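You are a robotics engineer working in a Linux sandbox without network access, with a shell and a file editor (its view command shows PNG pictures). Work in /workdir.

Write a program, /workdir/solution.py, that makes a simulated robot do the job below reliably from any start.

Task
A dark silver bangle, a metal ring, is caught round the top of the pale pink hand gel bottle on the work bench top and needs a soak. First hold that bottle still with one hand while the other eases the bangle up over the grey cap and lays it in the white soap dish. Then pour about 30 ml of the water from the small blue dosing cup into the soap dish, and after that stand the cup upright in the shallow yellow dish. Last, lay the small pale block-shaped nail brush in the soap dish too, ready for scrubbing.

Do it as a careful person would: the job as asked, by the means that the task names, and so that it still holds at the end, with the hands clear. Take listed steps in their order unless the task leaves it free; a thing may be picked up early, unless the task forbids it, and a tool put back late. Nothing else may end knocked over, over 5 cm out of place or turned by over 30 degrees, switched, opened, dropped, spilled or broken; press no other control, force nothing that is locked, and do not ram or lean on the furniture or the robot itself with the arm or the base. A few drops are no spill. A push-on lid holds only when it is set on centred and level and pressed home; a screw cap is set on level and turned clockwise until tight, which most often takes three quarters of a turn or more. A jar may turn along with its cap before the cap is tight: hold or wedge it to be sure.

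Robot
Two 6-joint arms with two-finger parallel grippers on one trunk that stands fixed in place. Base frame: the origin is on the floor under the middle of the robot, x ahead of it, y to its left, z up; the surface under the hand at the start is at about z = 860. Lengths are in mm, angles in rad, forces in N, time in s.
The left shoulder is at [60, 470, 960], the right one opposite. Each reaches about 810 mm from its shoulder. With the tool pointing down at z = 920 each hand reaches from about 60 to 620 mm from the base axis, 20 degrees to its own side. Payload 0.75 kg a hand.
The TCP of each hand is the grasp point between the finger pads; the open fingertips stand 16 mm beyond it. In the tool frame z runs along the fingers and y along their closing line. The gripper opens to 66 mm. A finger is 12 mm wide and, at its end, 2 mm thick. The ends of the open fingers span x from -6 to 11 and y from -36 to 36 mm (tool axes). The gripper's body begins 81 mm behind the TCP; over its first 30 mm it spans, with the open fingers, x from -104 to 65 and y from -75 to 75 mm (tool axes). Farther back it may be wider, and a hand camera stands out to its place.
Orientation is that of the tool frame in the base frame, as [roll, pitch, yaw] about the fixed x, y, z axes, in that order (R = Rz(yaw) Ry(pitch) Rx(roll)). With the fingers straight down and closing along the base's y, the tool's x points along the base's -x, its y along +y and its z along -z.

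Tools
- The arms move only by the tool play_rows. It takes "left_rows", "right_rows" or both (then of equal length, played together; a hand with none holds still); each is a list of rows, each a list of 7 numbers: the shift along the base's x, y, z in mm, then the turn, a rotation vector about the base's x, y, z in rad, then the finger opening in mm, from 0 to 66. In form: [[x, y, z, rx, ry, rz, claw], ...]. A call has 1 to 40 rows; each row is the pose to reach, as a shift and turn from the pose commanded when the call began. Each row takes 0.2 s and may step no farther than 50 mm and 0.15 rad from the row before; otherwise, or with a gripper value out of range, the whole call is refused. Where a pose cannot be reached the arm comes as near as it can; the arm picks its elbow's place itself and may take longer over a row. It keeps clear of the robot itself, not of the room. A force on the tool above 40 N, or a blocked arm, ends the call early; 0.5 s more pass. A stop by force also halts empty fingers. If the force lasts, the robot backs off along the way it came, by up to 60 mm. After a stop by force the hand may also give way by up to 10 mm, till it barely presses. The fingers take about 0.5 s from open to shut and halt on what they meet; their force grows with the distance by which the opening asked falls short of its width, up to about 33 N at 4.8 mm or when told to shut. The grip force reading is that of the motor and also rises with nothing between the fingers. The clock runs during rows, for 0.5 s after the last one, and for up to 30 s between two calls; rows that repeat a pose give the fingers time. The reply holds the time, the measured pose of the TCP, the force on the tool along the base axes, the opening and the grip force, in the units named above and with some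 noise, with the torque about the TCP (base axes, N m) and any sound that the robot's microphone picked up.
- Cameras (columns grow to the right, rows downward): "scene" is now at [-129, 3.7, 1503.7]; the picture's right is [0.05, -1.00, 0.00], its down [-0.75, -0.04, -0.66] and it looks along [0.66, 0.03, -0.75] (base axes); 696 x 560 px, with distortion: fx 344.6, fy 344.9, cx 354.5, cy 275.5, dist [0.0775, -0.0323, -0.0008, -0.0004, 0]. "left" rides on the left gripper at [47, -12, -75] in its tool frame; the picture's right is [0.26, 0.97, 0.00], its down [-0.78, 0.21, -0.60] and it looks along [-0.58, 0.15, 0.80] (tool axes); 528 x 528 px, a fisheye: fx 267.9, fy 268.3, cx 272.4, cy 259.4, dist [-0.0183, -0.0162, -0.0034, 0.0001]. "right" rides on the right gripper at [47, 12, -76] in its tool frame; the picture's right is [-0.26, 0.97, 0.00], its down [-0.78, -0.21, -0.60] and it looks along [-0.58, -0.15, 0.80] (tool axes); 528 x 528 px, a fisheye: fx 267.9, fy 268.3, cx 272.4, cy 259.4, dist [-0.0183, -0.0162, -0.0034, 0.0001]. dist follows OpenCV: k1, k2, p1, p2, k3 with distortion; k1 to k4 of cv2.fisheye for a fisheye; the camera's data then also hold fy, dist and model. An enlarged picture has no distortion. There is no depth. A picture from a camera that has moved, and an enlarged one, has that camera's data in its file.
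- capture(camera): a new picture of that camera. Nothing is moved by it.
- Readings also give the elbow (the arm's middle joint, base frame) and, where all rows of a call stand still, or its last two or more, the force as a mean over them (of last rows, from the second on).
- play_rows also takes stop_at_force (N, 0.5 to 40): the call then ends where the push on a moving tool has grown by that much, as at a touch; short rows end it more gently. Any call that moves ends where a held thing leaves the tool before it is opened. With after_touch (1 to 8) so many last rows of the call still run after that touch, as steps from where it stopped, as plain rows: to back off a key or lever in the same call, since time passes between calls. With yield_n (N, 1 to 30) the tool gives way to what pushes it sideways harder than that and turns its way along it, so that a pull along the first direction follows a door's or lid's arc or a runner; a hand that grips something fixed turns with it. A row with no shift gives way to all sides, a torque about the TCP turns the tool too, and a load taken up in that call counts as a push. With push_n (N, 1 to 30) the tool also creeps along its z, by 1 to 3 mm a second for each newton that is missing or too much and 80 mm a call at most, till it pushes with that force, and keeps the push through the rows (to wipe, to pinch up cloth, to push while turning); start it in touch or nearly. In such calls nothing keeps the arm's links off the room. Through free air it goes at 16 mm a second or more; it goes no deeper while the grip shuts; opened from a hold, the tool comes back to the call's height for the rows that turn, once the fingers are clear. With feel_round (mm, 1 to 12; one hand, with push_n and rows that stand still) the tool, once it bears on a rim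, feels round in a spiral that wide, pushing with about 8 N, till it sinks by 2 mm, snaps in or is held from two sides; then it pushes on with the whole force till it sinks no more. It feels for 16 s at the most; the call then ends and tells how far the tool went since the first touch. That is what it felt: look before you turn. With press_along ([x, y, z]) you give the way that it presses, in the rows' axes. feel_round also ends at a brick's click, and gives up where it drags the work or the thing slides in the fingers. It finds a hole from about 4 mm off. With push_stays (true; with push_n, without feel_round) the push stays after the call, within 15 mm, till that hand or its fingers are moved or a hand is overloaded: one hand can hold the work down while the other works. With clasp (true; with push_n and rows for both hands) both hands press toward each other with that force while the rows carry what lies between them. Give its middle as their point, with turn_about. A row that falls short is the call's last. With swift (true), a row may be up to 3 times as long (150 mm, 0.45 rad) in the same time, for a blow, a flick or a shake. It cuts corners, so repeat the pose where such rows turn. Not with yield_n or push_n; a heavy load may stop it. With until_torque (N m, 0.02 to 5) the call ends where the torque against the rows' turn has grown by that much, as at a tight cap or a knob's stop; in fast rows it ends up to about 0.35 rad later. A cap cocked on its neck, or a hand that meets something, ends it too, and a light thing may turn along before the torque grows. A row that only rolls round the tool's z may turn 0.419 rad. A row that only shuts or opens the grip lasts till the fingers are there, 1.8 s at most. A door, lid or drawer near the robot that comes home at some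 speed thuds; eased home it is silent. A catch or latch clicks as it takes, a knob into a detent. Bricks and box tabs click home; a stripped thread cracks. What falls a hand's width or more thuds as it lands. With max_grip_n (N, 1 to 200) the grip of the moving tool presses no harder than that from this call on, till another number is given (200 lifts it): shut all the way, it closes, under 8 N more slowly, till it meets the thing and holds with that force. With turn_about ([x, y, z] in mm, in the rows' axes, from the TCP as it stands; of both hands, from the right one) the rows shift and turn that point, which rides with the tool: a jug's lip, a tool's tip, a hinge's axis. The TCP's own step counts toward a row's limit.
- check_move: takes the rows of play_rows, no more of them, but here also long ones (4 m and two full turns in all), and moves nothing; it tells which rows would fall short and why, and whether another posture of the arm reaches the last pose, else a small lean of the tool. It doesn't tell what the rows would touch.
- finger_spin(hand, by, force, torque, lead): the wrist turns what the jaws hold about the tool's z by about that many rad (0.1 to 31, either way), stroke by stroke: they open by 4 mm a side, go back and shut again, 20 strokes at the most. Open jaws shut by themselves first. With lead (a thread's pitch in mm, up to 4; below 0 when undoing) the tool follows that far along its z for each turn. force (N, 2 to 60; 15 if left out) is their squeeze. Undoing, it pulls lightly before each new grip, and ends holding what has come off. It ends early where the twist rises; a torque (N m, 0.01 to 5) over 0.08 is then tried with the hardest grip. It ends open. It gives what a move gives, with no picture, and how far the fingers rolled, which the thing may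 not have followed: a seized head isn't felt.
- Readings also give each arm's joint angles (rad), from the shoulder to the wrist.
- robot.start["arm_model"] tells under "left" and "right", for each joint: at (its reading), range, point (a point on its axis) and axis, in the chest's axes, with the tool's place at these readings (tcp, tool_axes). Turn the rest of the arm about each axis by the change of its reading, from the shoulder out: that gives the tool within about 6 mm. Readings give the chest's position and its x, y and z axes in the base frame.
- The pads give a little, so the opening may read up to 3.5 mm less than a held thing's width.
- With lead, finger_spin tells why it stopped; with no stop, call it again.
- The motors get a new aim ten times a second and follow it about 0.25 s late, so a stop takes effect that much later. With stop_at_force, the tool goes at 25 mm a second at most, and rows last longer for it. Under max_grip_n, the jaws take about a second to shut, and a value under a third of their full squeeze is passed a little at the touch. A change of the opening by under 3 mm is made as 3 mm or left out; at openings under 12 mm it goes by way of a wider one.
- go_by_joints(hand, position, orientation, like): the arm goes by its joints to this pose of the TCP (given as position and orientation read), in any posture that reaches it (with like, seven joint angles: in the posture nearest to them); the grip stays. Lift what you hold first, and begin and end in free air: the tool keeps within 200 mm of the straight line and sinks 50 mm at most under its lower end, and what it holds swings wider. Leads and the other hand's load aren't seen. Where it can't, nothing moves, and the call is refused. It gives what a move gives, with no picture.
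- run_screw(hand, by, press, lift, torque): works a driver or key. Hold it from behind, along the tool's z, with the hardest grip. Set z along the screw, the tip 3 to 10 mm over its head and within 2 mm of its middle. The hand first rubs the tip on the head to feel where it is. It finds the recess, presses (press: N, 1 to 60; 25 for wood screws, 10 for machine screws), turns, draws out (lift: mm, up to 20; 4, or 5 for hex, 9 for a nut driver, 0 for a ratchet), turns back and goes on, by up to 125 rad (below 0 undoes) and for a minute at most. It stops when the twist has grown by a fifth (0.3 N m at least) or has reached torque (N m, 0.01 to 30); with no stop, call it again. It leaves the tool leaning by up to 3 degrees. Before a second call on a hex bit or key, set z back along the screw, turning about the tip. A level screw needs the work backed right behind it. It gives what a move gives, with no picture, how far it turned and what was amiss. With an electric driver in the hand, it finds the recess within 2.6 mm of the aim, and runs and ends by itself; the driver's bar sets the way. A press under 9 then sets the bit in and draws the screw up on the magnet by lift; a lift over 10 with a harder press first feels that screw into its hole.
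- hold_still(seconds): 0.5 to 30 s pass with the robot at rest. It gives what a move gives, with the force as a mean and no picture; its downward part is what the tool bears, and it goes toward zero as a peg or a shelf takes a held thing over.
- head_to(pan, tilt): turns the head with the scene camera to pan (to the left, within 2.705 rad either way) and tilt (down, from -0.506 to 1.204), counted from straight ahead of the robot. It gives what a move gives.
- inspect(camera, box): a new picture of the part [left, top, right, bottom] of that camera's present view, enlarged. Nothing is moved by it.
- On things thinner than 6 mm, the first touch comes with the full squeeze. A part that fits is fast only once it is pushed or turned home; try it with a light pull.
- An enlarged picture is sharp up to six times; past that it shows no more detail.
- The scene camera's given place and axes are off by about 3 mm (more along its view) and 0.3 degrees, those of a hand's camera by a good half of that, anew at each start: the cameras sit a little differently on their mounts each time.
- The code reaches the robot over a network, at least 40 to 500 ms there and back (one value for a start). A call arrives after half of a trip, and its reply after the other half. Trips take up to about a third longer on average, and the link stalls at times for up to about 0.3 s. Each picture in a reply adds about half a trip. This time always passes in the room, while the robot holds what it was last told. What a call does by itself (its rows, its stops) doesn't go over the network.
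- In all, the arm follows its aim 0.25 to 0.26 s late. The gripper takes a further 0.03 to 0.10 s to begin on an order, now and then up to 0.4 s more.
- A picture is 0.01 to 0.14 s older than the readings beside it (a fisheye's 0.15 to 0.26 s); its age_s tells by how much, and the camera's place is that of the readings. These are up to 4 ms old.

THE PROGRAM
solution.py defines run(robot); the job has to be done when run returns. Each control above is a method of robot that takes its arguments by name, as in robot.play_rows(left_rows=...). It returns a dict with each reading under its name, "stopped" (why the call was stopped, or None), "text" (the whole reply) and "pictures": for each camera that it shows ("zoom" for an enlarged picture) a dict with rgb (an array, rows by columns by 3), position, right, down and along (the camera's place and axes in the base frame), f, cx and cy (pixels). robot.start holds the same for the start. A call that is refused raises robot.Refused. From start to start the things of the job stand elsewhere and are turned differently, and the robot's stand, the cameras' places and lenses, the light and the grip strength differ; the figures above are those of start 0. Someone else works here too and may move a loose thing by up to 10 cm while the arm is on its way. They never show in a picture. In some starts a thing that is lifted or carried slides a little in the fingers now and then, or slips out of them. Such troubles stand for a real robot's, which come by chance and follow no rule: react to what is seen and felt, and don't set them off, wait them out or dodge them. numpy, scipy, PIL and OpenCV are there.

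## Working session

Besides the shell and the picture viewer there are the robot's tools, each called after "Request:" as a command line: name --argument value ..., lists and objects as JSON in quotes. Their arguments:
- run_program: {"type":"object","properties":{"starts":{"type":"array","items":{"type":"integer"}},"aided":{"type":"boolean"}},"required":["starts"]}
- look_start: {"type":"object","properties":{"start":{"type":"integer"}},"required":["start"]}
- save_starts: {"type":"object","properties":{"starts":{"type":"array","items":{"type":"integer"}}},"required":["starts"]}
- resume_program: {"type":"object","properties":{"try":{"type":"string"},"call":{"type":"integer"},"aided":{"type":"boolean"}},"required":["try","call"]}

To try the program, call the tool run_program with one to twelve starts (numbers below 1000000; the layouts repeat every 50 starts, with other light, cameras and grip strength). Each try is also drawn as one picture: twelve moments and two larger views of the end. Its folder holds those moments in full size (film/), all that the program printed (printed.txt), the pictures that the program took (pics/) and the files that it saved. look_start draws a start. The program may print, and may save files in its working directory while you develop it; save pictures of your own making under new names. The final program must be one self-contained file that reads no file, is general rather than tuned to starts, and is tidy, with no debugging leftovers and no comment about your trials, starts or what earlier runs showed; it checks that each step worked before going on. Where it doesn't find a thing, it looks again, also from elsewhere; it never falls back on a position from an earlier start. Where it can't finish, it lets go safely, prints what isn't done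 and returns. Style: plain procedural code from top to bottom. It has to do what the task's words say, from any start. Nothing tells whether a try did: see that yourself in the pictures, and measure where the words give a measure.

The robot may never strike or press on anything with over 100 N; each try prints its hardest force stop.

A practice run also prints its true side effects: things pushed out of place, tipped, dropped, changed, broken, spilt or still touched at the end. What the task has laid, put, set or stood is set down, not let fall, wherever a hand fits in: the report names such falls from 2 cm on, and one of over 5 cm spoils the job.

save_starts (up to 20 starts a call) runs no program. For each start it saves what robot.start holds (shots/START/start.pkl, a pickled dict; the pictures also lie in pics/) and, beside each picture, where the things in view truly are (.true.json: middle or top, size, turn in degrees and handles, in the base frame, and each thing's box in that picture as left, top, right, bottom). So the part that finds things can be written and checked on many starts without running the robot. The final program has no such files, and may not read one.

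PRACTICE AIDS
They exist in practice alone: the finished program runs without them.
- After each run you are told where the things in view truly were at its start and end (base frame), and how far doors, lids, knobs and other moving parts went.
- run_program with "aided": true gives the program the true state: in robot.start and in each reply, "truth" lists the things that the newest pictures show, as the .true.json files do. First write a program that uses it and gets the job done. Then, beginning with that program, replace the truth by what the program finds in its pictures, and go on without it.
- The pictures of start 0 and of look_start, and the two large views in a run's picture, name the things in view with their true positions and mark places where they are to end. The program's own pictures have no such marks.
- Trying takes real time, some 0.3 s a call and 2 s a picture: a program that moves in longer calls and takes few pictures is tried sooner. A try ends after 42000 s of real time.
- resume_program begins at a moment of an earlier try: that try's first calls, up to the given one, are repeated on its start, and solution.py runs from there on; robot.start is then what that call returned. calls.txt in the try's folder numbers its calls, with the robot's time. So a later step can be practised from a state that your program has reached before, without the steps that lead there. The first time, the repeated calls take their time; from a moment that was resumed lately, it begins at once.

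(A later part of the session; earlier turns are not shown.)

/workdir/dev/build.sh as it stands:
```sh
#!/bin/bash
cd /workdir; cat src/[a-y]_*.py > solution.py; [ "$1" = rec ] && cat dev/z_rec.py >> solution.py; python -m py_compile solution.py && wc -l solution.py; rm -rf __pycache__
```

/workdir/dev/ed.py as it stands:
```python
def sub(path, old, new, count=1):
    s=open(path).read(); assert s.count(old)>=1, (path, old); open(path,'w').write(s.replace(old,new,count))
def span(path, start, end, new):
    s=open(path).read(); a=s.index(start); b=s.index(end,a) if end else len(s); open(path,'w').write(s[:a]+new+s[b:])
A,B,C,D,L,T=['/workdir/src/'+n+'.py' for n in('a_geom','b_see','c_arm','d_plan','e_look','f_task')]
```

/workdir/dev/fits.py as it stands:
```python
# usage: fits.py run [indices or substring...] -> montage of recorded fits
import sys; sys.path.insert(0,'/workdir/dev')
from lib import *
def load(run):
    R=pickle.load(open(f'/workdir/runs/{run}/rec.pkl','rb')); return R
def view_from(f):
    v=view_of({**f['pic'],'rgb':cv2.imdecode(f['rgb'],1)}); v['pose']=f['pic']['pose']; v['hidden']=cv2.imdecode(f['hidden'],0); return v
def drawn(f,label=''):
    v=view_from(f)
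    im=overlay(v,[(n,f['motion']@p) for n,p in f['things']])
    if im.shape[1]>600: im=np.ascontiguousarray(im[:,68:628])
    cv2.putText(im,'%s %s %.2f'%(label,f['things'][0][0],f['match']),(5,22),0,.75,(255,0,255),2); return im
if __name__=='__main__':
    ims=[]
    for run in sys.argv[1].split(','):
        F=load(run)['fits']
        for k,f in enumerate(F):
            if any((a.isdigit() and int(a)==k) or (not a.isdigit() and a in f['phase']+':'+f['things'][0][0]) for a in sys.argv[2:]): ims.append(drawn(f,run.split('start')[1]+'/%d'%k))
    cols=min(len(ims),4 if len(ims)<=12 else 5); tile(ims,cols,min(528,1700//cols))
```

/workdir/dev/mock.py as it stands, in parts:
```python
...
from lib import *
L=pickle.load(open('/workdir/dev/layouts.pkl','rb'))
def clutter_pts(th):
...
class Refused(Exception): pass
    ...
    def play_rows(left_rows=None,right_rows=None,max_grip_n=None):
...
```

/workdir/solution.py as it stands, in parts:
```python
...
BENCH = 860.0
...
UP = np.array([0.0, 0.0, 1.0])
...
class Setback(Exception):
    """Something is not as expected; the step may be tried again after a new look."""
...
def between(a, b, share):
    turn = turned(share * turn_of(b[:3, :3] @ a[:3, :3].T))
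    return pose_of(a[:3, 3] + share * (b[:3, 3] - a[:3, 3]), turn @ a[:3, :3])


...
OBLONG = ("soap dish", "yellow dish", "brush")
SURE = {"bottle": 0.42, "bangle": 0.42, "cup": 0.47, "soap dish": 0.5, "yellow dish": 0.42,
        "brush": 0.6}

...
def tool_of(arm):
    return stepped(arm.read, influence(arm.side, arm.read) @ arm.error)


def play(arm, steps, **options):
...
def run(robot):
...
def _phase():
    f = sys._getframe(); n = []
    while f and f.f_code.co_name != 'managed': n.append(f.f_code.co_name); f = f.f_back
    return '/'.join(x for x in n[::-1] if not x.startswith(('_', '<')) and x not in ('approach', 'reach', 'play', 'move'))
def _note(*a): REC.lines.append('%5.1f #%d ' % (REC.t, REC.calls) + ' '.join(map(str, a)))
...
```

```bash
cd /workdir && export OMP_NUM_THREADS=1 OPENBLAS_NUM_THREADS=1 && grep -n "FIT 5[2-9]\|FIT 6\|FIT 7\|PRINT\|THINGS" runs/012_start187/log.txt | tail -32 | cut -c1-190; echo; grep "FIT\|PRINT\|THINGS" runs/012_start171/log.txt | sed -n 1,32p | cut -c1-170
```

```text
148:195.4 #91 THINGS {'bottle': [445, -193, 0], 'soap dish': [472, -94, 0], 'yellow dish': [307, 26, 0], 'brush': [313, -127, 0], 'bangle': [472, -94, 12], 'cup': [306, 26, 3]}
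152:195.4 #93 FIT 52 lay_brush/survey/unmoved yellow dish match 0.92 d [ 1.9  0.8 -0. ] rot [-0.  -0.  -0.7] search 0
153:195.4 #94 FIT 53 lay_brush/survey/find/seen_from_head/placed brush match 0.95 d [-0. -0.  0.] rot [-0. -0. -0.] search 27
154:195.4 #94 THINGS {'bottle': [445, -193, 0], 'soap dish': [472, -93, 0], 'yellow dish': [307, 26, 0], 'brush': [313, -127, 0], 'bangle': [472, -94, 12], 'cup': [306, 26, 3]}
158:208.2 #96 FIT 54 lay_brush/take_brush/look brush match 0.98 d [-6.   5.5  2.6] rot [ 0.8  4.7 -0.7] search 30
161:211.8 #98 FIT 55 lay_brush/take_brush/look brush match 0.04 d [ 0.5 -0.4 -1.9] rot [-0.1  0.2 -0.4] search 21
162:211.8 #98 PRINT Setback: the right hand does not see the brush where it was
168:221.5 #103 FIT 56 step_back/survey/unmoved bottle match 0.75 d [ 5.7 -0.9 -0. ] rot [ 0. -0.  0.] search 0
169:221.5 #103 FIT 57 step_back/survey/unmoved soap dish match 0.94 d [1.5 0.6 0. ] rot [-0.  -0.  -0.2] search 0
170:221.5 #103 FIT 58 step_back/survey/unmoved cup match 0.78 d [ 0.2  0.9 -0. ] rot [-0.  0. -0.] search 0
171:221.5 #103 FIT 59 step_back/survey/unmoved yellow dish match 0.92 d [ 1.9  0.8 -0. ] rot [-0.  -0.  -0.7] search 0
172:221.5 #103 FIT 60 step_back/survey/unmoved brush match 0.06 d [-1.9  2.8 -0. ] rot [-0.  -0.   1.3] search 0
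173:221.5 #104 FIT 61 step_back/survey/find/seen_from_head/placed brush match 0.01 d [-3.6  2.1  0. ] rot [ 0.  -0.  -0.8] search 27
174:221.5 #104 FIT 62 step_back/survey/find/seen_from_head/placed brush match 0.01 d [-4.4  1.4  0. ] rot [-0.  -0.   2.3] search 27
175:221.5 #104 FIT 63 step_back/survey/find/seen_from_head/placed brush match 0.04 d [  5.6 -17.2  -0. ] rot [-0.  -0.  -1.8] search 27
176:221.5 #104 FIT 64 step_back/survey/find/seen_from_head/placed brush match 0.02 d [ 4.8 -6.1  0. ] rot [-0.  -0.   1.5] search 27
177:221.5 #104 FIT 65 step_back/survey/find/seen_from_head/placed brush match 0.08 d [ 17.1 -13.5  -0. ] rot [ 0.  -0.  -6.7] search 27
178:221.5 #104 FIT 66 step_back/survey/find/seen_from_head/placed brush match 0.09 d [20.3 -9.  -0. ] rot [-0.  -0.   1.1] search 27
179:221.5 #105 FIT 67 step_back/survey/find/seen_from_head/placed brush match 0.96 d [-0.7 -1.2  0. ] rot [-0.  -0.   2.5] search 27
180:221.5 #105 THINGS {'bottle': [445, -193, 0], 'soap dish': [472, -93, 0], 'yellow dish': [307, 26, 0], 'brush': [363, -165, 0], 'bangle': [472, -94, 12], 'cup': [306, 26, 3]}
181:221.5 #106 FIT 68 lay_brush/survey/unmoved bottle match 0.75 d [ 5.7 -0.9 -0. ] rot [ 0. -0. -0.] search 0
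182:221.5 #107 FIT 69 lay_brush/survey/find/seen_from_head/placed soap dish match 0.69 d [-0.1 -0.3  0. ] rot [-0.  0.  0.] search 27
183:221.5 #107 FIT 70 lay_brush/survey/unmoved cup match 0.78 d [ 0.2  0.9 -0. ] rot [-0.  0. -0.] search 0
184:221.5 #107 FIT 71 lay_brush/survey/unmoved yellow dish match 0.92 d [ 1.9  0.8 -0. ] rot [-0.  -0.  -0.6] search 0
185:221.5 #108 FIT 72 lay_brush/survey/find/seen_from_head/placed brush match 0.96 d [ 0. -0.  0.] rot [-0. -0. -0.] search 27
186:221.5 #108 THINGS {'bottle': [445, -193, 0], 'soap dish': [472, -93, 0], 'yellow dish': [307, 26, 0], 'brush': [363, -165, 0], 'bangle': [472, -94, 12], 'cup': [306, 26, 3]}
190:235.6 #110 FIT 73 lay_brush/take_brush/look brush match 0.97 d [-2.  -0.3  7.5] rot [-0.1  5.6 -1. ] search 37
193:239.4 #112 FIT 74 lay_brush/take_brush/look brush match 0.98 d [ -5.7   0.  -10.3] rot [ 0.8 -4.4  0.4] search 22
206:254.6 #120 FIT 77 lay_brush/lay_in_soap_dish/look soap dish match 0.96 d [1.4 2.4 9.1] rot [0.1 0.6 0.3] search 25
210:258.7 #122 FIT 79 lay_brush/lay_in_soap_dish/look soap dish match 0.90 d [ 0.3  0.5 -3.4] rot [-0.5  1.5 -3. ] search 21
224:271.2 #130 THINGS {'bottle': [445, -193, 0], 'soap dish': [472, -93, 0], 'yellow dish': [307, 26, 0], 'bangle': [472, -94, 12], 'cup': [306, 26, 3], 'brush': [472, -93, 16]}
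225:271.2 #130 PRINT Done, with 31 ml poured.

  8.1 #5 FIT 0 soak_bangle/survey/find/seen_from_head/placed bottle match 0.87 d [4.1 0.4 0. ] rot [-0. -0. -0.] search 27
  8.1 #6 FIT 1 soak_bangle/survey/find/seen_from_head/placed soap dish match 0.55 d [ 1.  -0.3 -0. ] rot [ 0.   0.  -6.4] search 27
  8.1 #6 FIT 2 soak_bangle/survey/find/seen_from_head/placed soap dish match 0.56 d [ 1.  -0.3 -0. ] rot [  0.    0.  -36.4] search 27
  8.1 #6 FIT 3 soak_bangle/survey/find/seen_from_head/placed soap dish match 0.55 d [ 1.  -0.3 -0. ] rot [ 0.   0.  23.6] search 27
  8.1 #6 FIT 4 soak_bangle/survey/find/seen_from_head/placed soap dish match 0.34 d [ 0.4 -8.7  0. ] rot [ -0.   -0.  -40.4] search 27
  8.1 #6 FIT 5 soak_bangle/survey/find/seen_from_head/placed soap dish match 0.56 d [ 1.1 -0.3 -0. ] rot [ 0.   0.  53.4] search 27
  8.1 #6 FIT 6 soak_bangle/survey/find/seen_from_head/placed soap dish match 0.23 d [-16.9 -10.5  -0. ] rot [-0.  -0.  -9.6] search 27
  8.1 #7 FIT 7 soak_bangle/survey/find/seen_from_head/placed soap dish match 0.33 d [-4.9 -0.6  0. ] rot [-0.   0.  -5.6] search 27
  8.1 #7 FIT 8 soak_bangle/survey/find/seen_from_head/placed soap dish match 0.32 d [-4.2  5.3  0. ] rot [-0.  -0.  -4.8] search 27
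  8.1 #7 FIT 9 soak_bangle/survey/find/seen_from_head/placed soap dish match 0.32 d [-4.2 -2.5  0. ] rot [ 0.   0.  11.1] search 27
  8.1 #7 FIT 10 soak_bangle/survey/find/seen_from_head/placed soap dish match 0.31 d [-6.9  5.9 -0. ] rot [  0.  -0. -18.] search 27
  8.1 #7 FIT 11 soak_bangle/survey/find/seen_from_head/placed soap dish match 0.32 d [ -2.5 -11.7  -0. ] rot [0.  0.  4.6] search 27
  8.1 #7 FIT 12 soak_bangle/survey/find/seen_from_head/placed soap dish match 0.31 d [ -8. -15.  -0.] rot [0.  0.  1.8] search 27
  8.1 #8 FIT 13 soak_bangle/survey/find/seen_from_head/placed soap dish match 0.28 d [  6.5 -11.7   0. ] rot [-0.  -0.  -7.1] search 27
  8.1 #8 FIT 14 soak_bangle/survey/find/seen_from_head/placed soap dish match 0.25 d [-1.8 -7.3  0. ] rot [ 0.   0.  10.5] search 27
  8.1 #8 FIT 15 soak_bangle/survey/find/seen_from_head/placed soap dish match 0.28 d [ 1.4 -9.3  0. ] rot [ 0.  -0.  -7.7] search 27
  8.1 #8 FIT 16 soak_bangle/survey/find/seen_from_head/placed soap dish match 0.32 d [-12.6 -18.6   0. ] rot [ 0.   0.  17.9] search 27
  8.1 #8 FIT 17 soak_bangle/survey/find/seen_from_head/placed soap dish match 0.33 d [-13.8 -12.1   0. ] rot [ 0.  -0.  -8.9] search 27
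  8.1 #8 FIT 18 soak_bangle/survey/find/seen_from_head/placed soap dish match 0.25 d [-0.1  4.6  0. ] rot [-0.   0.  27.7] search 27
  8.1 #9 FIT 19 soak_bangle/survey/find/seen_on_bottle bangle match 0.67 d [ 0.3 -0.1 -0.4] rot [ 0.3  1.2 -0. ] search 0
  8.1 #10 FIT 20 soak_bangle/survey/find/seen_from_head/placed cup match 0.77 d [ 2.8 -0.5 -0. ] rot [-0.  0.  0.] search 27
  8.1 #11 FIT 21 soak_bangle/survey/find/seen_from_head/placed yellow dish match 0.88 d [2.3 1.6 0. ] rot [ 0. -0.  2.] search 27
  8.1 #12 FIT 22 soak_bangle/survey/find/seen_from_head/placed brush match 0.82 d [-0.5 -1.6  0. ] rot [ 0.  -0.  -3.1] search 27
  8.1 #12 THINGS {'bottle': [482, -144, 0], 'soap dish': [427, -8, 0], 'bangle': [482, -144, 96], 'cup': [449, 257, 0], 'yellow dish': [398, 124, 0], 'brush': [421, -164,
 31.8 #14 FIT 23 soak_bangle/hold_bottle/look bottle match 0.76 d [ 6.3 -7.6  2.8] rot [ 0.3  2.1 -0. ] search 45
 37.4 #16 FIT 24 soak_bangle/hold_bottle/look bottle match 0.58 d [ 3.1 -0.4 -2.3] rot [-1.6  2.5 -0. ] search 28
 41.1 #18 FIT 25 soak_bangle/hold_bottle/look bottle match 0.64 d [-0.7 -0.5 -0.1] rot [ 0.9  0.3 -0. ] search 18
 54.3 #23 FIT 26 soak_bangle/ease_off_bottle/look front of bangle match 0.74 d [ -1.7  -9.5 -15.3] rot [ 1.9 -2.6 -0. ] search 45
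 59.1 #25 FIT 27 soak_bangle/ease_off_bottle/look front of bangle match 0.63 d [-0.5 -8.6  0.7] rot [ 0.5 -0.2 -0. ] search 21
 62.3 #27 FIT 28 soak_bangle/ease_off_bottle/look front of bangle match 0.75 d [-0.2  3.   2.1] rot [-2.1 -0.4  0. ] search 18
 74.1 #33 FIT 30 soak_bangle/lay_in_soap_dish/look soap dish match 0.91 d [6.5 8.7 5.3] rot [-1.   2.5  2. ] search 27
 77.8 #35 FIT 32 soak_bangle/lay_in_soap_dish/look soap dish match 0.89 d [ 0.5  0.2 -0.7] rot [-0.3  3.1 -2.7] search 20
```

View /workdir/runs/012_start187/film.png

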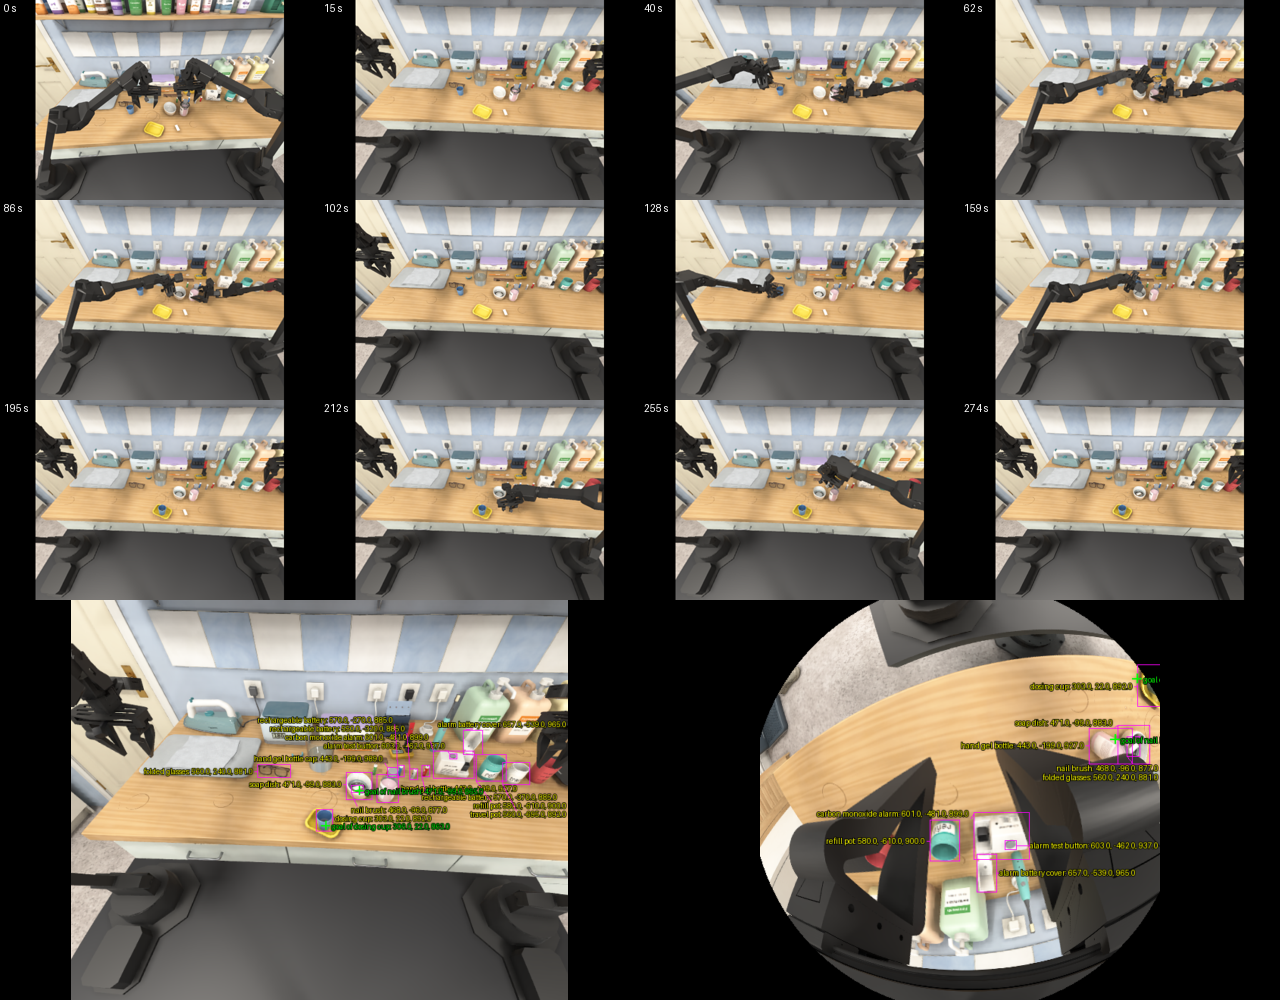

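```bash
cd /workdir && export OMP_NUM_THREADS=1 OPENBLAS_NUM_THREADS=1 && grep -h "HOLD" runs/012_*/log.txt | grep -v kept | wc -l; for s in 181 152 163; do echo == $s; grep "HOLD.*cup\|WATER\|move pour_water/pour\|move stand_cup\|plan pour_water/pour/pouring" runs/012_start$s/log.txt | cut -c1-175; done; python dev/fits.py 012_start171 1 71 72 
```

```text
54
== 181
 81.7 #53 WATER 44.4 tilt 0.0
100.5 #63 HOLD 34 pour_water/take_cup cup matches 0.54>0.69 d [ 1.8 -0.4 -0.6] rot [-0.   0.8 -0.2] w 46.8
100.5 #63 plan pour_water/pour/pouring l cost 1.7 az -17 lean 43 reach 456
103.7 #64 move pour_water/pour/rise l to [430.1 316.3 200. ] miss(tool) [-0.5 -2.7  1.3] 0.7deg w 46.8 F [  2.1  -0.6 -11.4]
107.5 #65 move pour_water/pour/travel l to [431.6 103.7 200. ] miss(tool) [2.3 0.5 3.7] 0.7deg w 46.8 F [-6.4  8.6 -1.8]
107.5 #66 HOLD 35 pour_water/pour/look cup matches 0.76>0.77 kept w 46.8
110.8 #67 move pour_water/pour l to [459.2  92.1 102. ] miss(tool) [ 1.2  0.1 -1.8] 0.3deg w 46.8 F [ 1.6 -2.9  7.5]
110.8 #68 HOLD 37 pour_water/pour/look cup matches 0.78>0.78 kept w 46.8
110.8 #68 plan pour_water/pour/pouring l cost 0.3 az -17 lean 43 reach 456
114.9 #69 move pour_water/pour l to [457.9  93.1 103.9] miss(tool) [ 3.7 -3.9  3.1] 1.8deg w 46.4 F [-3.4  3.6  0. ]
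119.2 #70 move pour_water/pour l to [457.   93.4 100.9] miss(tool) [-1.2  1.5 -0.7] 0.9deg w 46.4 F [-7.7  7.7 -1.3]
125.6 #71 move pour_water/pour l to [457.9  93.1 103.9] miss(tool) [ 1.2 -1.6  1.8] 1.0deg w 46.3 F [ 4.6 -5.1  2.5]
125.6 #71 move pour_water/pour l to [457.9  93.1 103.9] miss(tool) [ 1.2 -1.6  1.8] 1.0deg w 46.3 F [ 4.6 -5.1  2.5]
131.1 #72 move pour_water/pour l to [457.9  93.1 103.9] miss(tool) [-10.9  -1.6 -11.1] 2.4deg w 46.3 F [-9.5 14.9 -3.5]
139.3 #76 WATER 18.1 tilt 21.6
139.3 #76 plan pour_water/pour/pouring l cost 1.8 az -67 lean 43 reach 454
143.9 #77 move pour_water/pour/travel l to [392.6  95.3 200. ] miss(tool) [ 3.6 -0.2  2.8] 0.7deg w 46.3 F [-12.5  12.4  -6.5]
143.9 #78 HOLD 40 pour_water/pour/look cup matches 0.49>0.76 d [-0.4 -0.3 -1.6] rot [ 0.2 -6.3 -0.2] w 46.3
147.6 #79 move pour_water/pour l to [419.8  41.8 101.9] miss(tool) [ 5.1 -2.1 -0.7] 0.3deg w 46.3 F [-12.1  11.9  -0.1]
147.6 #80 HOLD 42 pour_water/pour/look cup matches 0.66>0.72 kept w 46.3
147.6 #80 plan pour_water/pour/pouring l cost 0.3 az -67 lean 37 reach 480
150.2 #81 move pour_water/pour/settle l to [426.5  37.6  99.5] miss(tool) [ 0.4 -0.1  0.2] 0.2deg w 46.3 F [-14.1  15.4  -3.2]
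155.7 #82 move pour_water/pour l to [426.3  37.7  99.1] miss(tool) [0.2 0.1 0. ] 2.9deg w 46.3 F [-9.5 12.2 -1.6]
161.7 #83 move pour_water/pour l to [426.3  37.7  99.1] miss(tool) [0.5 0.3 1.4] 0.7deg w 46.3 F [ 13.4 -16.   -1.1]
167.4 #84 move pour_water/pour l to [426.3  37.7  99.1] miss(tool) [-4.8 -0.5 -9.7] 2.8deg w 46.3 F [-9.3  8.8 -6.1]
173.0 #88 WATER 16.1 tilt 21.9
176.8 #89 move stand_cup/travel l to [280.2 238.4 200. ] miss(tool) [-0.7 -0.3 -2.4] 0.4deg w 45.6 F [ 0.5 -3.2 -9.6]
176.8 #90 HOLD 45 stand_cup/look cup matches 0.30>0.78 d [-1.1  0.1 -2.2] rot [ 2.9 -4.   2.8] w 45.6
180.6 #91 move stand_cup l to [296.7 180.8  75.2] miss(tool) [ 1.5 -2.  -1.6] 0.2deg w 45.6 F [2.4 0.8 7.3]
180.6 #92 HOLD 47 stand_cup/look cup matches 0.73>0.74 kept w 45.6
183.2 #93 move stand_cup l to [296.8 179.5  37.5] miss(tool) [-0.  -1.7 -1.1] 0.1deg w 45.6 F [2.5 0.4 6.9]
186.6 #95 move stand_cup/release l to [288.7 215.9  79.5] miss(tool) [0.1 0.7 2. ] 0.3deg w 61.6 F [10.1 -8.2 -4.7]
188.2 #96 move stand_cup/survey/park/rise l to [289.6 214.8 200. ] miss(tool) [-0.3  1.1  0.8] 0.4deg w 61.6 F [  1.   -1.5 -11.2]
192.4 #97 move stand_cup/survey/park/travel l to [300. 480. 290.] miss(tool) [-1.9 -0.8 -2.9] 1.1deg w 61.6 F [-10.5  -1.8 -14.1]
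== 152
 84.8 #52 WATER 44.4 tilt 0.0
106.1 #62 HOLD 32 pour_water/take_cup cup matches 0.61>0.83 d [ 2.3 -0.5  0.4] rot [1.9 1.5 1.2] w 46.9
106.1 #62 plan pour_water/pour/pouring l cost 1.0 az -25 lean 45 reach 430
109.3 #63 move pour_water/pour/rise l to [320.4 179.1 200. ] miss(tool) [-0.5  0.3  2.4] 0.5deg w 46.9 F [  1.4   0.5 -10.6]
111.9 #64 move pour_water/pour/travel l to [407.9 141.2 200. ] miss(tool) [ 3.  -1.4  2.8] 0.6deg w 46.9 F [-9.4 10.1 -7.4]
111.9 #65 HOLD 33 pour_water/pour/look cup matches 0.87>0.87 kept w 46.9
115.6 #66 move pour_water/pour l to [460.4 112.2 102.2] miss(tool) [4.5 0.7 1.8] 0.8deg w 46.9 F [-10.9  10.3   0. ]
115.6 #67 HOLD 35 pour_water/pour/look cup matches 0.82>0.83 kept w 46.9
115.6 #67 plan pour_water/pour/pouring l cost 0.2 az -25 lean 45 reach 430
120.0 #68 move pour_water/pour l to [459.5 113.9  99.6] miss(tool) [-0.4  1.3  1.7] 1.5deg w 46.9 F [-9.6 12.  -2.7]
124.4 #69 move pour_water/pour l to [460.5 113.7  99.4] miss(tool) [-0.2 -1.3  0.1] 1.1deg w 46.8 F [-0.5 -0.8  1.5]
130.9 #70 move pour_water/pour l to [459.5 113.9  99.6] miss(tool) [ 0.7 -0.8  0.6] 1.0deg w 46.8 F [ 7.1 -8.4 -4. ]
130.9 #70 move pour_water/pour l to [459.5 113.9  99.6] miss(tool) [ 0.7 -0.8  0.6] 1.0deg w 46.8 F [ 7.1 -8.4 -4. ]
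136.2 #71 move pour_water/pour l to [459.5 113.9  99.6] miss(tool) [-7.6  0.1 -7.1] 2.5deg w 46.8 F [-9.5 11.1 -1.9]
144.7 #75 WATER 15.3 tilt 19.5
148.6 #76 move stand_cup/travel l to [273.8  73.6 200. ] miss(tool) [ 2.9 -0.8  2.7] 0.7deg w 46.8 F [-9.4 11.6 -6.3]
148.6 #77 HOLD 38 stand_cup/look cup matches 0.81>0.82 kept w 46.8
152.5 #78 move stand_cup l to [284.5  14.6  77.3] miss(tool) [ 4.4 -0.4 -0.4] 0.2deg w 46.8 F [-6.1 10.8  2.6]
152.5 #79 HOLD 40 stand_cup/look cup matches 0.75>0.75 kept w 46.8
155.3 #80 move stand_cup l to [284.5  14.6  42.3] miss(tool) [ 0.6  1.2 -0.7] 0.4deg w 46.8 F [-9.2  9.8  4.2]
158.1 #82 move stand_cup/release l to [281.3  58.6  75.2] miss(tool) [-3.1 -0.1 -1.3] 0.2deg w 62.7 F [  8.6 -11.7  -4.8]
159.8 #83 move stand_cup/survey/park/rise l to [281.3  57.8 200. ] miss(tool) [1.1 3.5 2.5] 0.2deg w 62.7 F [-0.9  0.2 -8.6]
164.5 #84 move stand_cup/survey/park/travel l to [300. 480. 290.] miss(tool) [ 0.4 -0.5 -7.7] 0.8deg w 62.7 F [-10.5  -0.4 -13.2]
== 163
 97.6 #54 WATER 44.4 tilt 0.0
122.6 #64 HOLD 32 pour_water/take_cup cup matches 0.30>0.79 d [-0.7  2.7  1.9] rot [0.5 0.9 0. ] w 46.9
122.6 #64 plan pour_water/pour/pouring l cost 2.1 az -42 lean 54 reach 553
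126.3 #65 move pour_water/pour/rise l to [462.2 236.4 200. ] miss(tool) [0.7 1.8 3.4] 0.5deg w 46.9 F [  2.5  -0.6 -10.1]
130.7 #66 move pour_water/pour/travel l to [450.4  -0.1 200. ] miss(tool) [4.3 0.6 4. ] 1.0deg w 46.9 F [-8.4 15.4 -5.6]
130.7 #67 HOLD 33 pour_water/pour/look cup matches 0.78>0.82 kept w 46.9
134.9 #68 move pour_water/pour l to [515.4 -62.4 100.1] miss(tool) [6.6 0.4 2.4] 0.8deg w 46.9 F [-13.1  18.    0.7]
134.9 #69 HOLD 35 pour_water/pour/look cup matches 0.72>0.72 kept w 46.9
134.9 #69 plan pour_water/pour/pouring l cost 0.4 az -42 lean 54 reach 553
137.7 #70 move pour_water/pour/settle l to [515.4 -62.4 100.1] miss(tool) [-0.8  0.8 -1.1] 0.3deg w 46.9 F [-14.   20.3  -1.1]
140.9 #71 move pour_water/pour l to [515.6 -61.5 101.4] miss(tool) [ 0.2 -2.7  1.9] 1.9deg w 46.9 F [-12.3  15.7  -0.6]
144.8 #72 move pour_water/pour l to [515.1 -62.3 100. ] miss(tool) [-0.6 -2.9  0.6] 1.4deg w 46.5 F [-3.3  6.5 -2.3]
150.8 #73 move pour_water/pour l to [515.6 -61.5 101.4] miss(tool) [-2.1  1.3  0.3] 1.7deg w 46.5 F [  6.7 -11.8  -4.7]
150.8 #73 move pour_water/pour l to [515.6 -61.5 101.4] miss(tool) [-2.1  1.3  0.3] 1.7deg w 46.5 F [  6.7 -11.8  -4.7]
155.6 #74 move pour_water/pour l to [515.6 -61.5 101.4] miss(tool) [-13.4   2.2  -9.9] 2.8deg w 46.5 F [-7.2 13.2 -4.6]
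163.1 #78 WATER 12.3 tilt 21.2
168.4 #79 move stand_cup/travel l to [309.1  76.9 200. ] miss(tool) [ 0.8 -0.8 -3.5] 0.4deg w 46.5 F [-6.8  8.7 -1.2]
168.4 #80 HOLD 38 stand_cup/look cup matches 0.81>0.84 kept w 46.5
173.0 #81 move stand_cup l to [329.5 -10.8  74.4] miss(tool) [5.  0.4 1.8] 0.4deg w 46.5 F [-6.6 11.5  3. ]
173.0 #82 HOLD 40 stand_cup/look cup matches 0.77>0.78 kept w 46.5
176.1 #83 move stand_cup l to [329.5 -10.8  39.4] miss(tool) [ 0.9 -0.6 -0.5] 0.6deg w 46.5 F [-1.2 -0.1  4.6]
179.1 #85 move stand_cup/release l to [320.2  36.1  66.2] miss(tool) [-2.4  0.6  0.4] 0.2deg w 62.6 F [  7.5 -12.9  -6.7]
181.1 #86 move stand_cup/survey/park/rise l to [321.1  34.6 200. ] miss(tool) [0.3 1.4 3. ] 0.3deg w 62.6 F [ 0.1 -2.5 -8.4]
185.7 #87 move stand_cup/survey/park/travel l to [300. 480. 290.] miss(tool) [ -2.4   0.6 -10.4] 1.2deg w 62.6 F [ -8.7  -1.8 -12. ]
```

View /workdir/view/a.png

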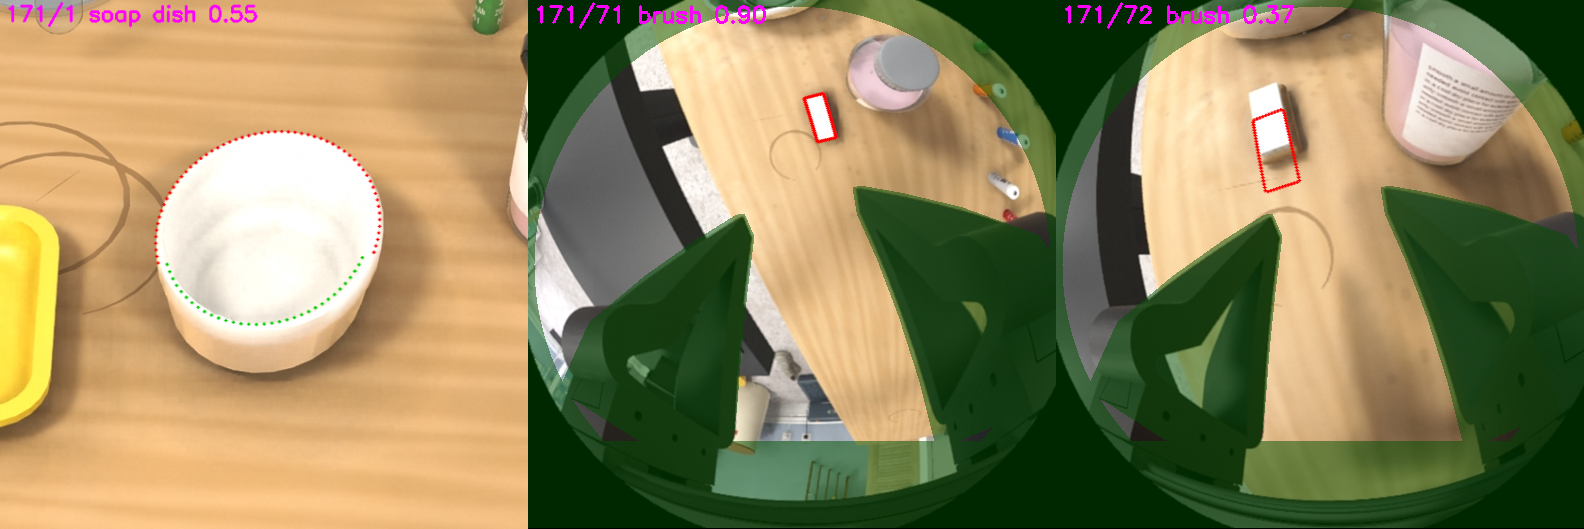

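```bash
cd /workdir && export OMP_NUM_THREADS=1 OPENBLAS_NUM_THREADS=1 && python - <<'E'
import sys; sys.path.insert(0,'dev')
from ed import *
sub(B,'"soap dish": 0.5, "yellow dish": 0.42,\n        "brush": 0.6}','"soap dish": 0.45, "yellow dish": 0.42,\n        "brush": 0.6}')
import pickle
L_=pickle.load(open('dev/layouts.pkl','rb'))
print({i:tuple(int(round(v)) for v in L_[i][0]['soap dish'][:2,3]) for i in range(50)})
E
cat > dev/z_inject.py <<'E'


# ======================= development fault harness (not part of the final program)
_DISHES = __DISHES__
_PLAN = __PLAN__
def _inject():
    g = globals(); o = {k: g[k] for k in ('move', 'run', 'seen_from_head', 'look')}; S = SimpleNamespace(kind=None, done=False)
    def _drop(arm):
        S.done = True; _note('INJECT drop', arm.load, 'at', tool_of(arm)[:3, 3] - BENCH * UP)
        for w in (arm.width + 18, arm.width + 18, 0): arm.robot.play_rows(**{arm.side + '_rows': [[0, 0, 0, 0, 0, 0, float(min(w, 66))]]})
        play(arm, [np.zeros(6)])
    def _move(arm, goal, speed=30.0, rest=1):
        if S.kind[0] == 'drop' and not S.done and arm.load == S.kind[1] and _phase().endswith(S.kind[2]):
            o['move'](arm, between(tool_of(arm), goal, S.kind[3]), speed, 0); _drop(arm)
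        o['move'](arm, goal, speed, rest)
    def _seen_from_head(job, scene, name):
        if S.kind[0] == 'blind' and name in S.kind[1] and name not in job.lifted: return None
        return o['seen_from_head'](job, scene, name)
    def _look(job, arm, name):
        if S.kind[0] == 'stuck' and arm.load == S.kind[1]: raise Setback('injected')
        o['look'](job, arm, name)
    def _run(robot):
        c = [t['centre'] for t in robot.start['truth'] if t['name'] == 'soap dish' and 'centre' in t][0]
        S.kind = _PLAN[min(_PLAN, key=lambda i: np.hypot(*np.subtract(_DISHES[i], c[:2])))]; print('INJECT', S.kind); o['run'](robot)
    g.update(move=_move, run=_run, seen_from_head=_seen_from_head, look=_look)
_inject()
E
cat > dev/inject.py <<'E'
# usage: inject.py "{layout: kind}"  -> solution.py with recorder and fault harness
import sys,os,pickle
plan=eval(sys.argv[1]); L=pickle.load(open('/workdir/dev/layouts.pkl','rb'))
os.system('/workdir/dev/build.sh rec')
open('/workdir/solution.py','a').write(open('/workdir/dev/z_inject.py').read().replace('__PLAN__',repr(plan)).replace('__DISHES__',repr({i:[float(v) for v in L[i][0]['soap dish'][:2,3]] for i in plan})))
E
python - <<'E'
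import pickle
R=pickle.load(open('/workdir/runs/012_start152/rec.pkl','rb')); print([t for t in R['truth'][0][2] if t['name']=='soap dish'])
import subprocess
print(subprocess.run("grep -h ' move ' /workdir/runs/012_start152/log.txt | awk '{print $4}' | uniq | tr '\n' ' '",shell=True,capture_output=True,text=True).stdout)
E
python - <<'E'
import pickle
s=pickle.load(open('/workdir/shots/0/start.pkl','rb')); print(list(s))
E
```

```text
{0: (391, 39), 1: (490, 20), 2: (444, 87), 3: (490, 20), 4: (440, -30), 5: (360, 39), 6: (509, -83), 7: (440, 20), 8: (529, 8), 9: (424, -61), 10: (461, 65), 11: (368, -18), 12: (437, 7), 13: (488, -82), 14: (424, -21), 15: (440, -30), 16: (490, 20), 17: (435, -17), 18: (490, 20), 19: (482, -67), 20: (426, 73), 21: (435, -14), 22: (440, 70), 23: (513, -86), 24: (490, 70), 25: (394, 89), 26: (483, 49), 27: (458, 6), 28: (488, 7), 29: (342, 93), 30: (382, -83), 31: (440, 70), 32: (397, -41), 33: (440, 20), 34: (390, 20), 35: (440, -30), 36: (377, 61), 37: (471, -99), 38: (457, 30), 39: (490, 20), 40: (442, -16), 41: (433, -12), 42: (468, 1), 43: (361, 86), 44: (402, -3), 45: (440, 56), 46: (392, -55), 47: (490, 70), 48: (395, 84), 49: (332, 31)}
[{'name': 'soap dish', 'top': [444.0, 87.0, 865.0], 'size': [70.0, 50.0], 'yaw': 88.0}, {'name': 'soap dish', 'centre': [444.0, 87.0, 883.0], 'size': [116.0, 90.0, 47.0], 'yaw': 88.0, 'tilt': 0, 'foot_top_z': [860.0, 907.0]}]
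soak_bangle/survey/park/travel soak_bangle/hold_bottle/travel soak_bangle/hold_bottle soak_bangle/ease_off_bottle/travel soak_bangle/ease_off_bottle soak_bangle/lay_in_soap_dish/rise soak_bangle/lay_in_soap_dish/travel soak_bangle/lay_in_soap_dish soak_bangle/lay_in_soap_dish/release soak_bangle/let_go_of_bottle/release soak_bangle/survey/park/rise soak_bangle/survey/park/travel soak_bangle/survey/park/rise soak_bangle/survey/park/travel pour_water/take_cup/travel pour_water/take_cup pour_water/pour/rise pour_water/pour/travel pour_water/pour pour_water/measure_held_water/rise pour_water/measure_held_water/travel stand_cup/travel stand_cup stand_cup/release stand_cup/survey/park/rise stand_cup/survey/park/travel lay_brush/take_brush/travel lay_brush/take_brush lay_brush/lay_in_soap_dish/rise lay_brush/lay_in_soap_dish/travel lay_brush/lay_in_soap_dish lay_brush/lay_in_soap_dish/settle lay_brush/lay_in_soap_dish/release lay_brush/survey/park/rise lay_brush/survey/park/travel 
['stopped', 'text', 'time', 'left_position', 'left_orientation', 'left_contact_force', 'left_wrist_torque', 'left_width', 'left_grip_force', 'left_joint angles', 'left_elbow', 'right_position', 'right_orientation', 'right_contact_force', 'right_wrist_torque', 'right_width', 'right_grip_force', 'right_joint angles', 'right_elbow', 'chest position', 'chest axes', 'head pan, tilt', 'pictures', 'arm_model']
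```

```bash
cd /workdir && python dev/inject.py "{0:('drop','bangle','ease_off_bottle',0.3), 2:('drop','bangle','lay_in_soap_dish/rise',0.05), 5:('drop','bangle','lay_in_soap_dish/travel',0.45), 7:('drop','bangle','lay_in_soap_dish',0.3), 9:('drop','brush','take_brush',0.9), 10:('drop','brush','lay_in_soap_dish/travel',0.4), 11:('drop','cup','take_cup',0.4), 12:('drop','cup','stand_cup',0.9), 20:('blind',('cup','brush')), 26:('blind',('bottle','soap dish','yellow dish')), 27:('stuck','cup'), 29:('stuck','bangle')}" && python -m py_compile solution.py && rm -rf __pycache__
```

```text
1548 solution.py
```

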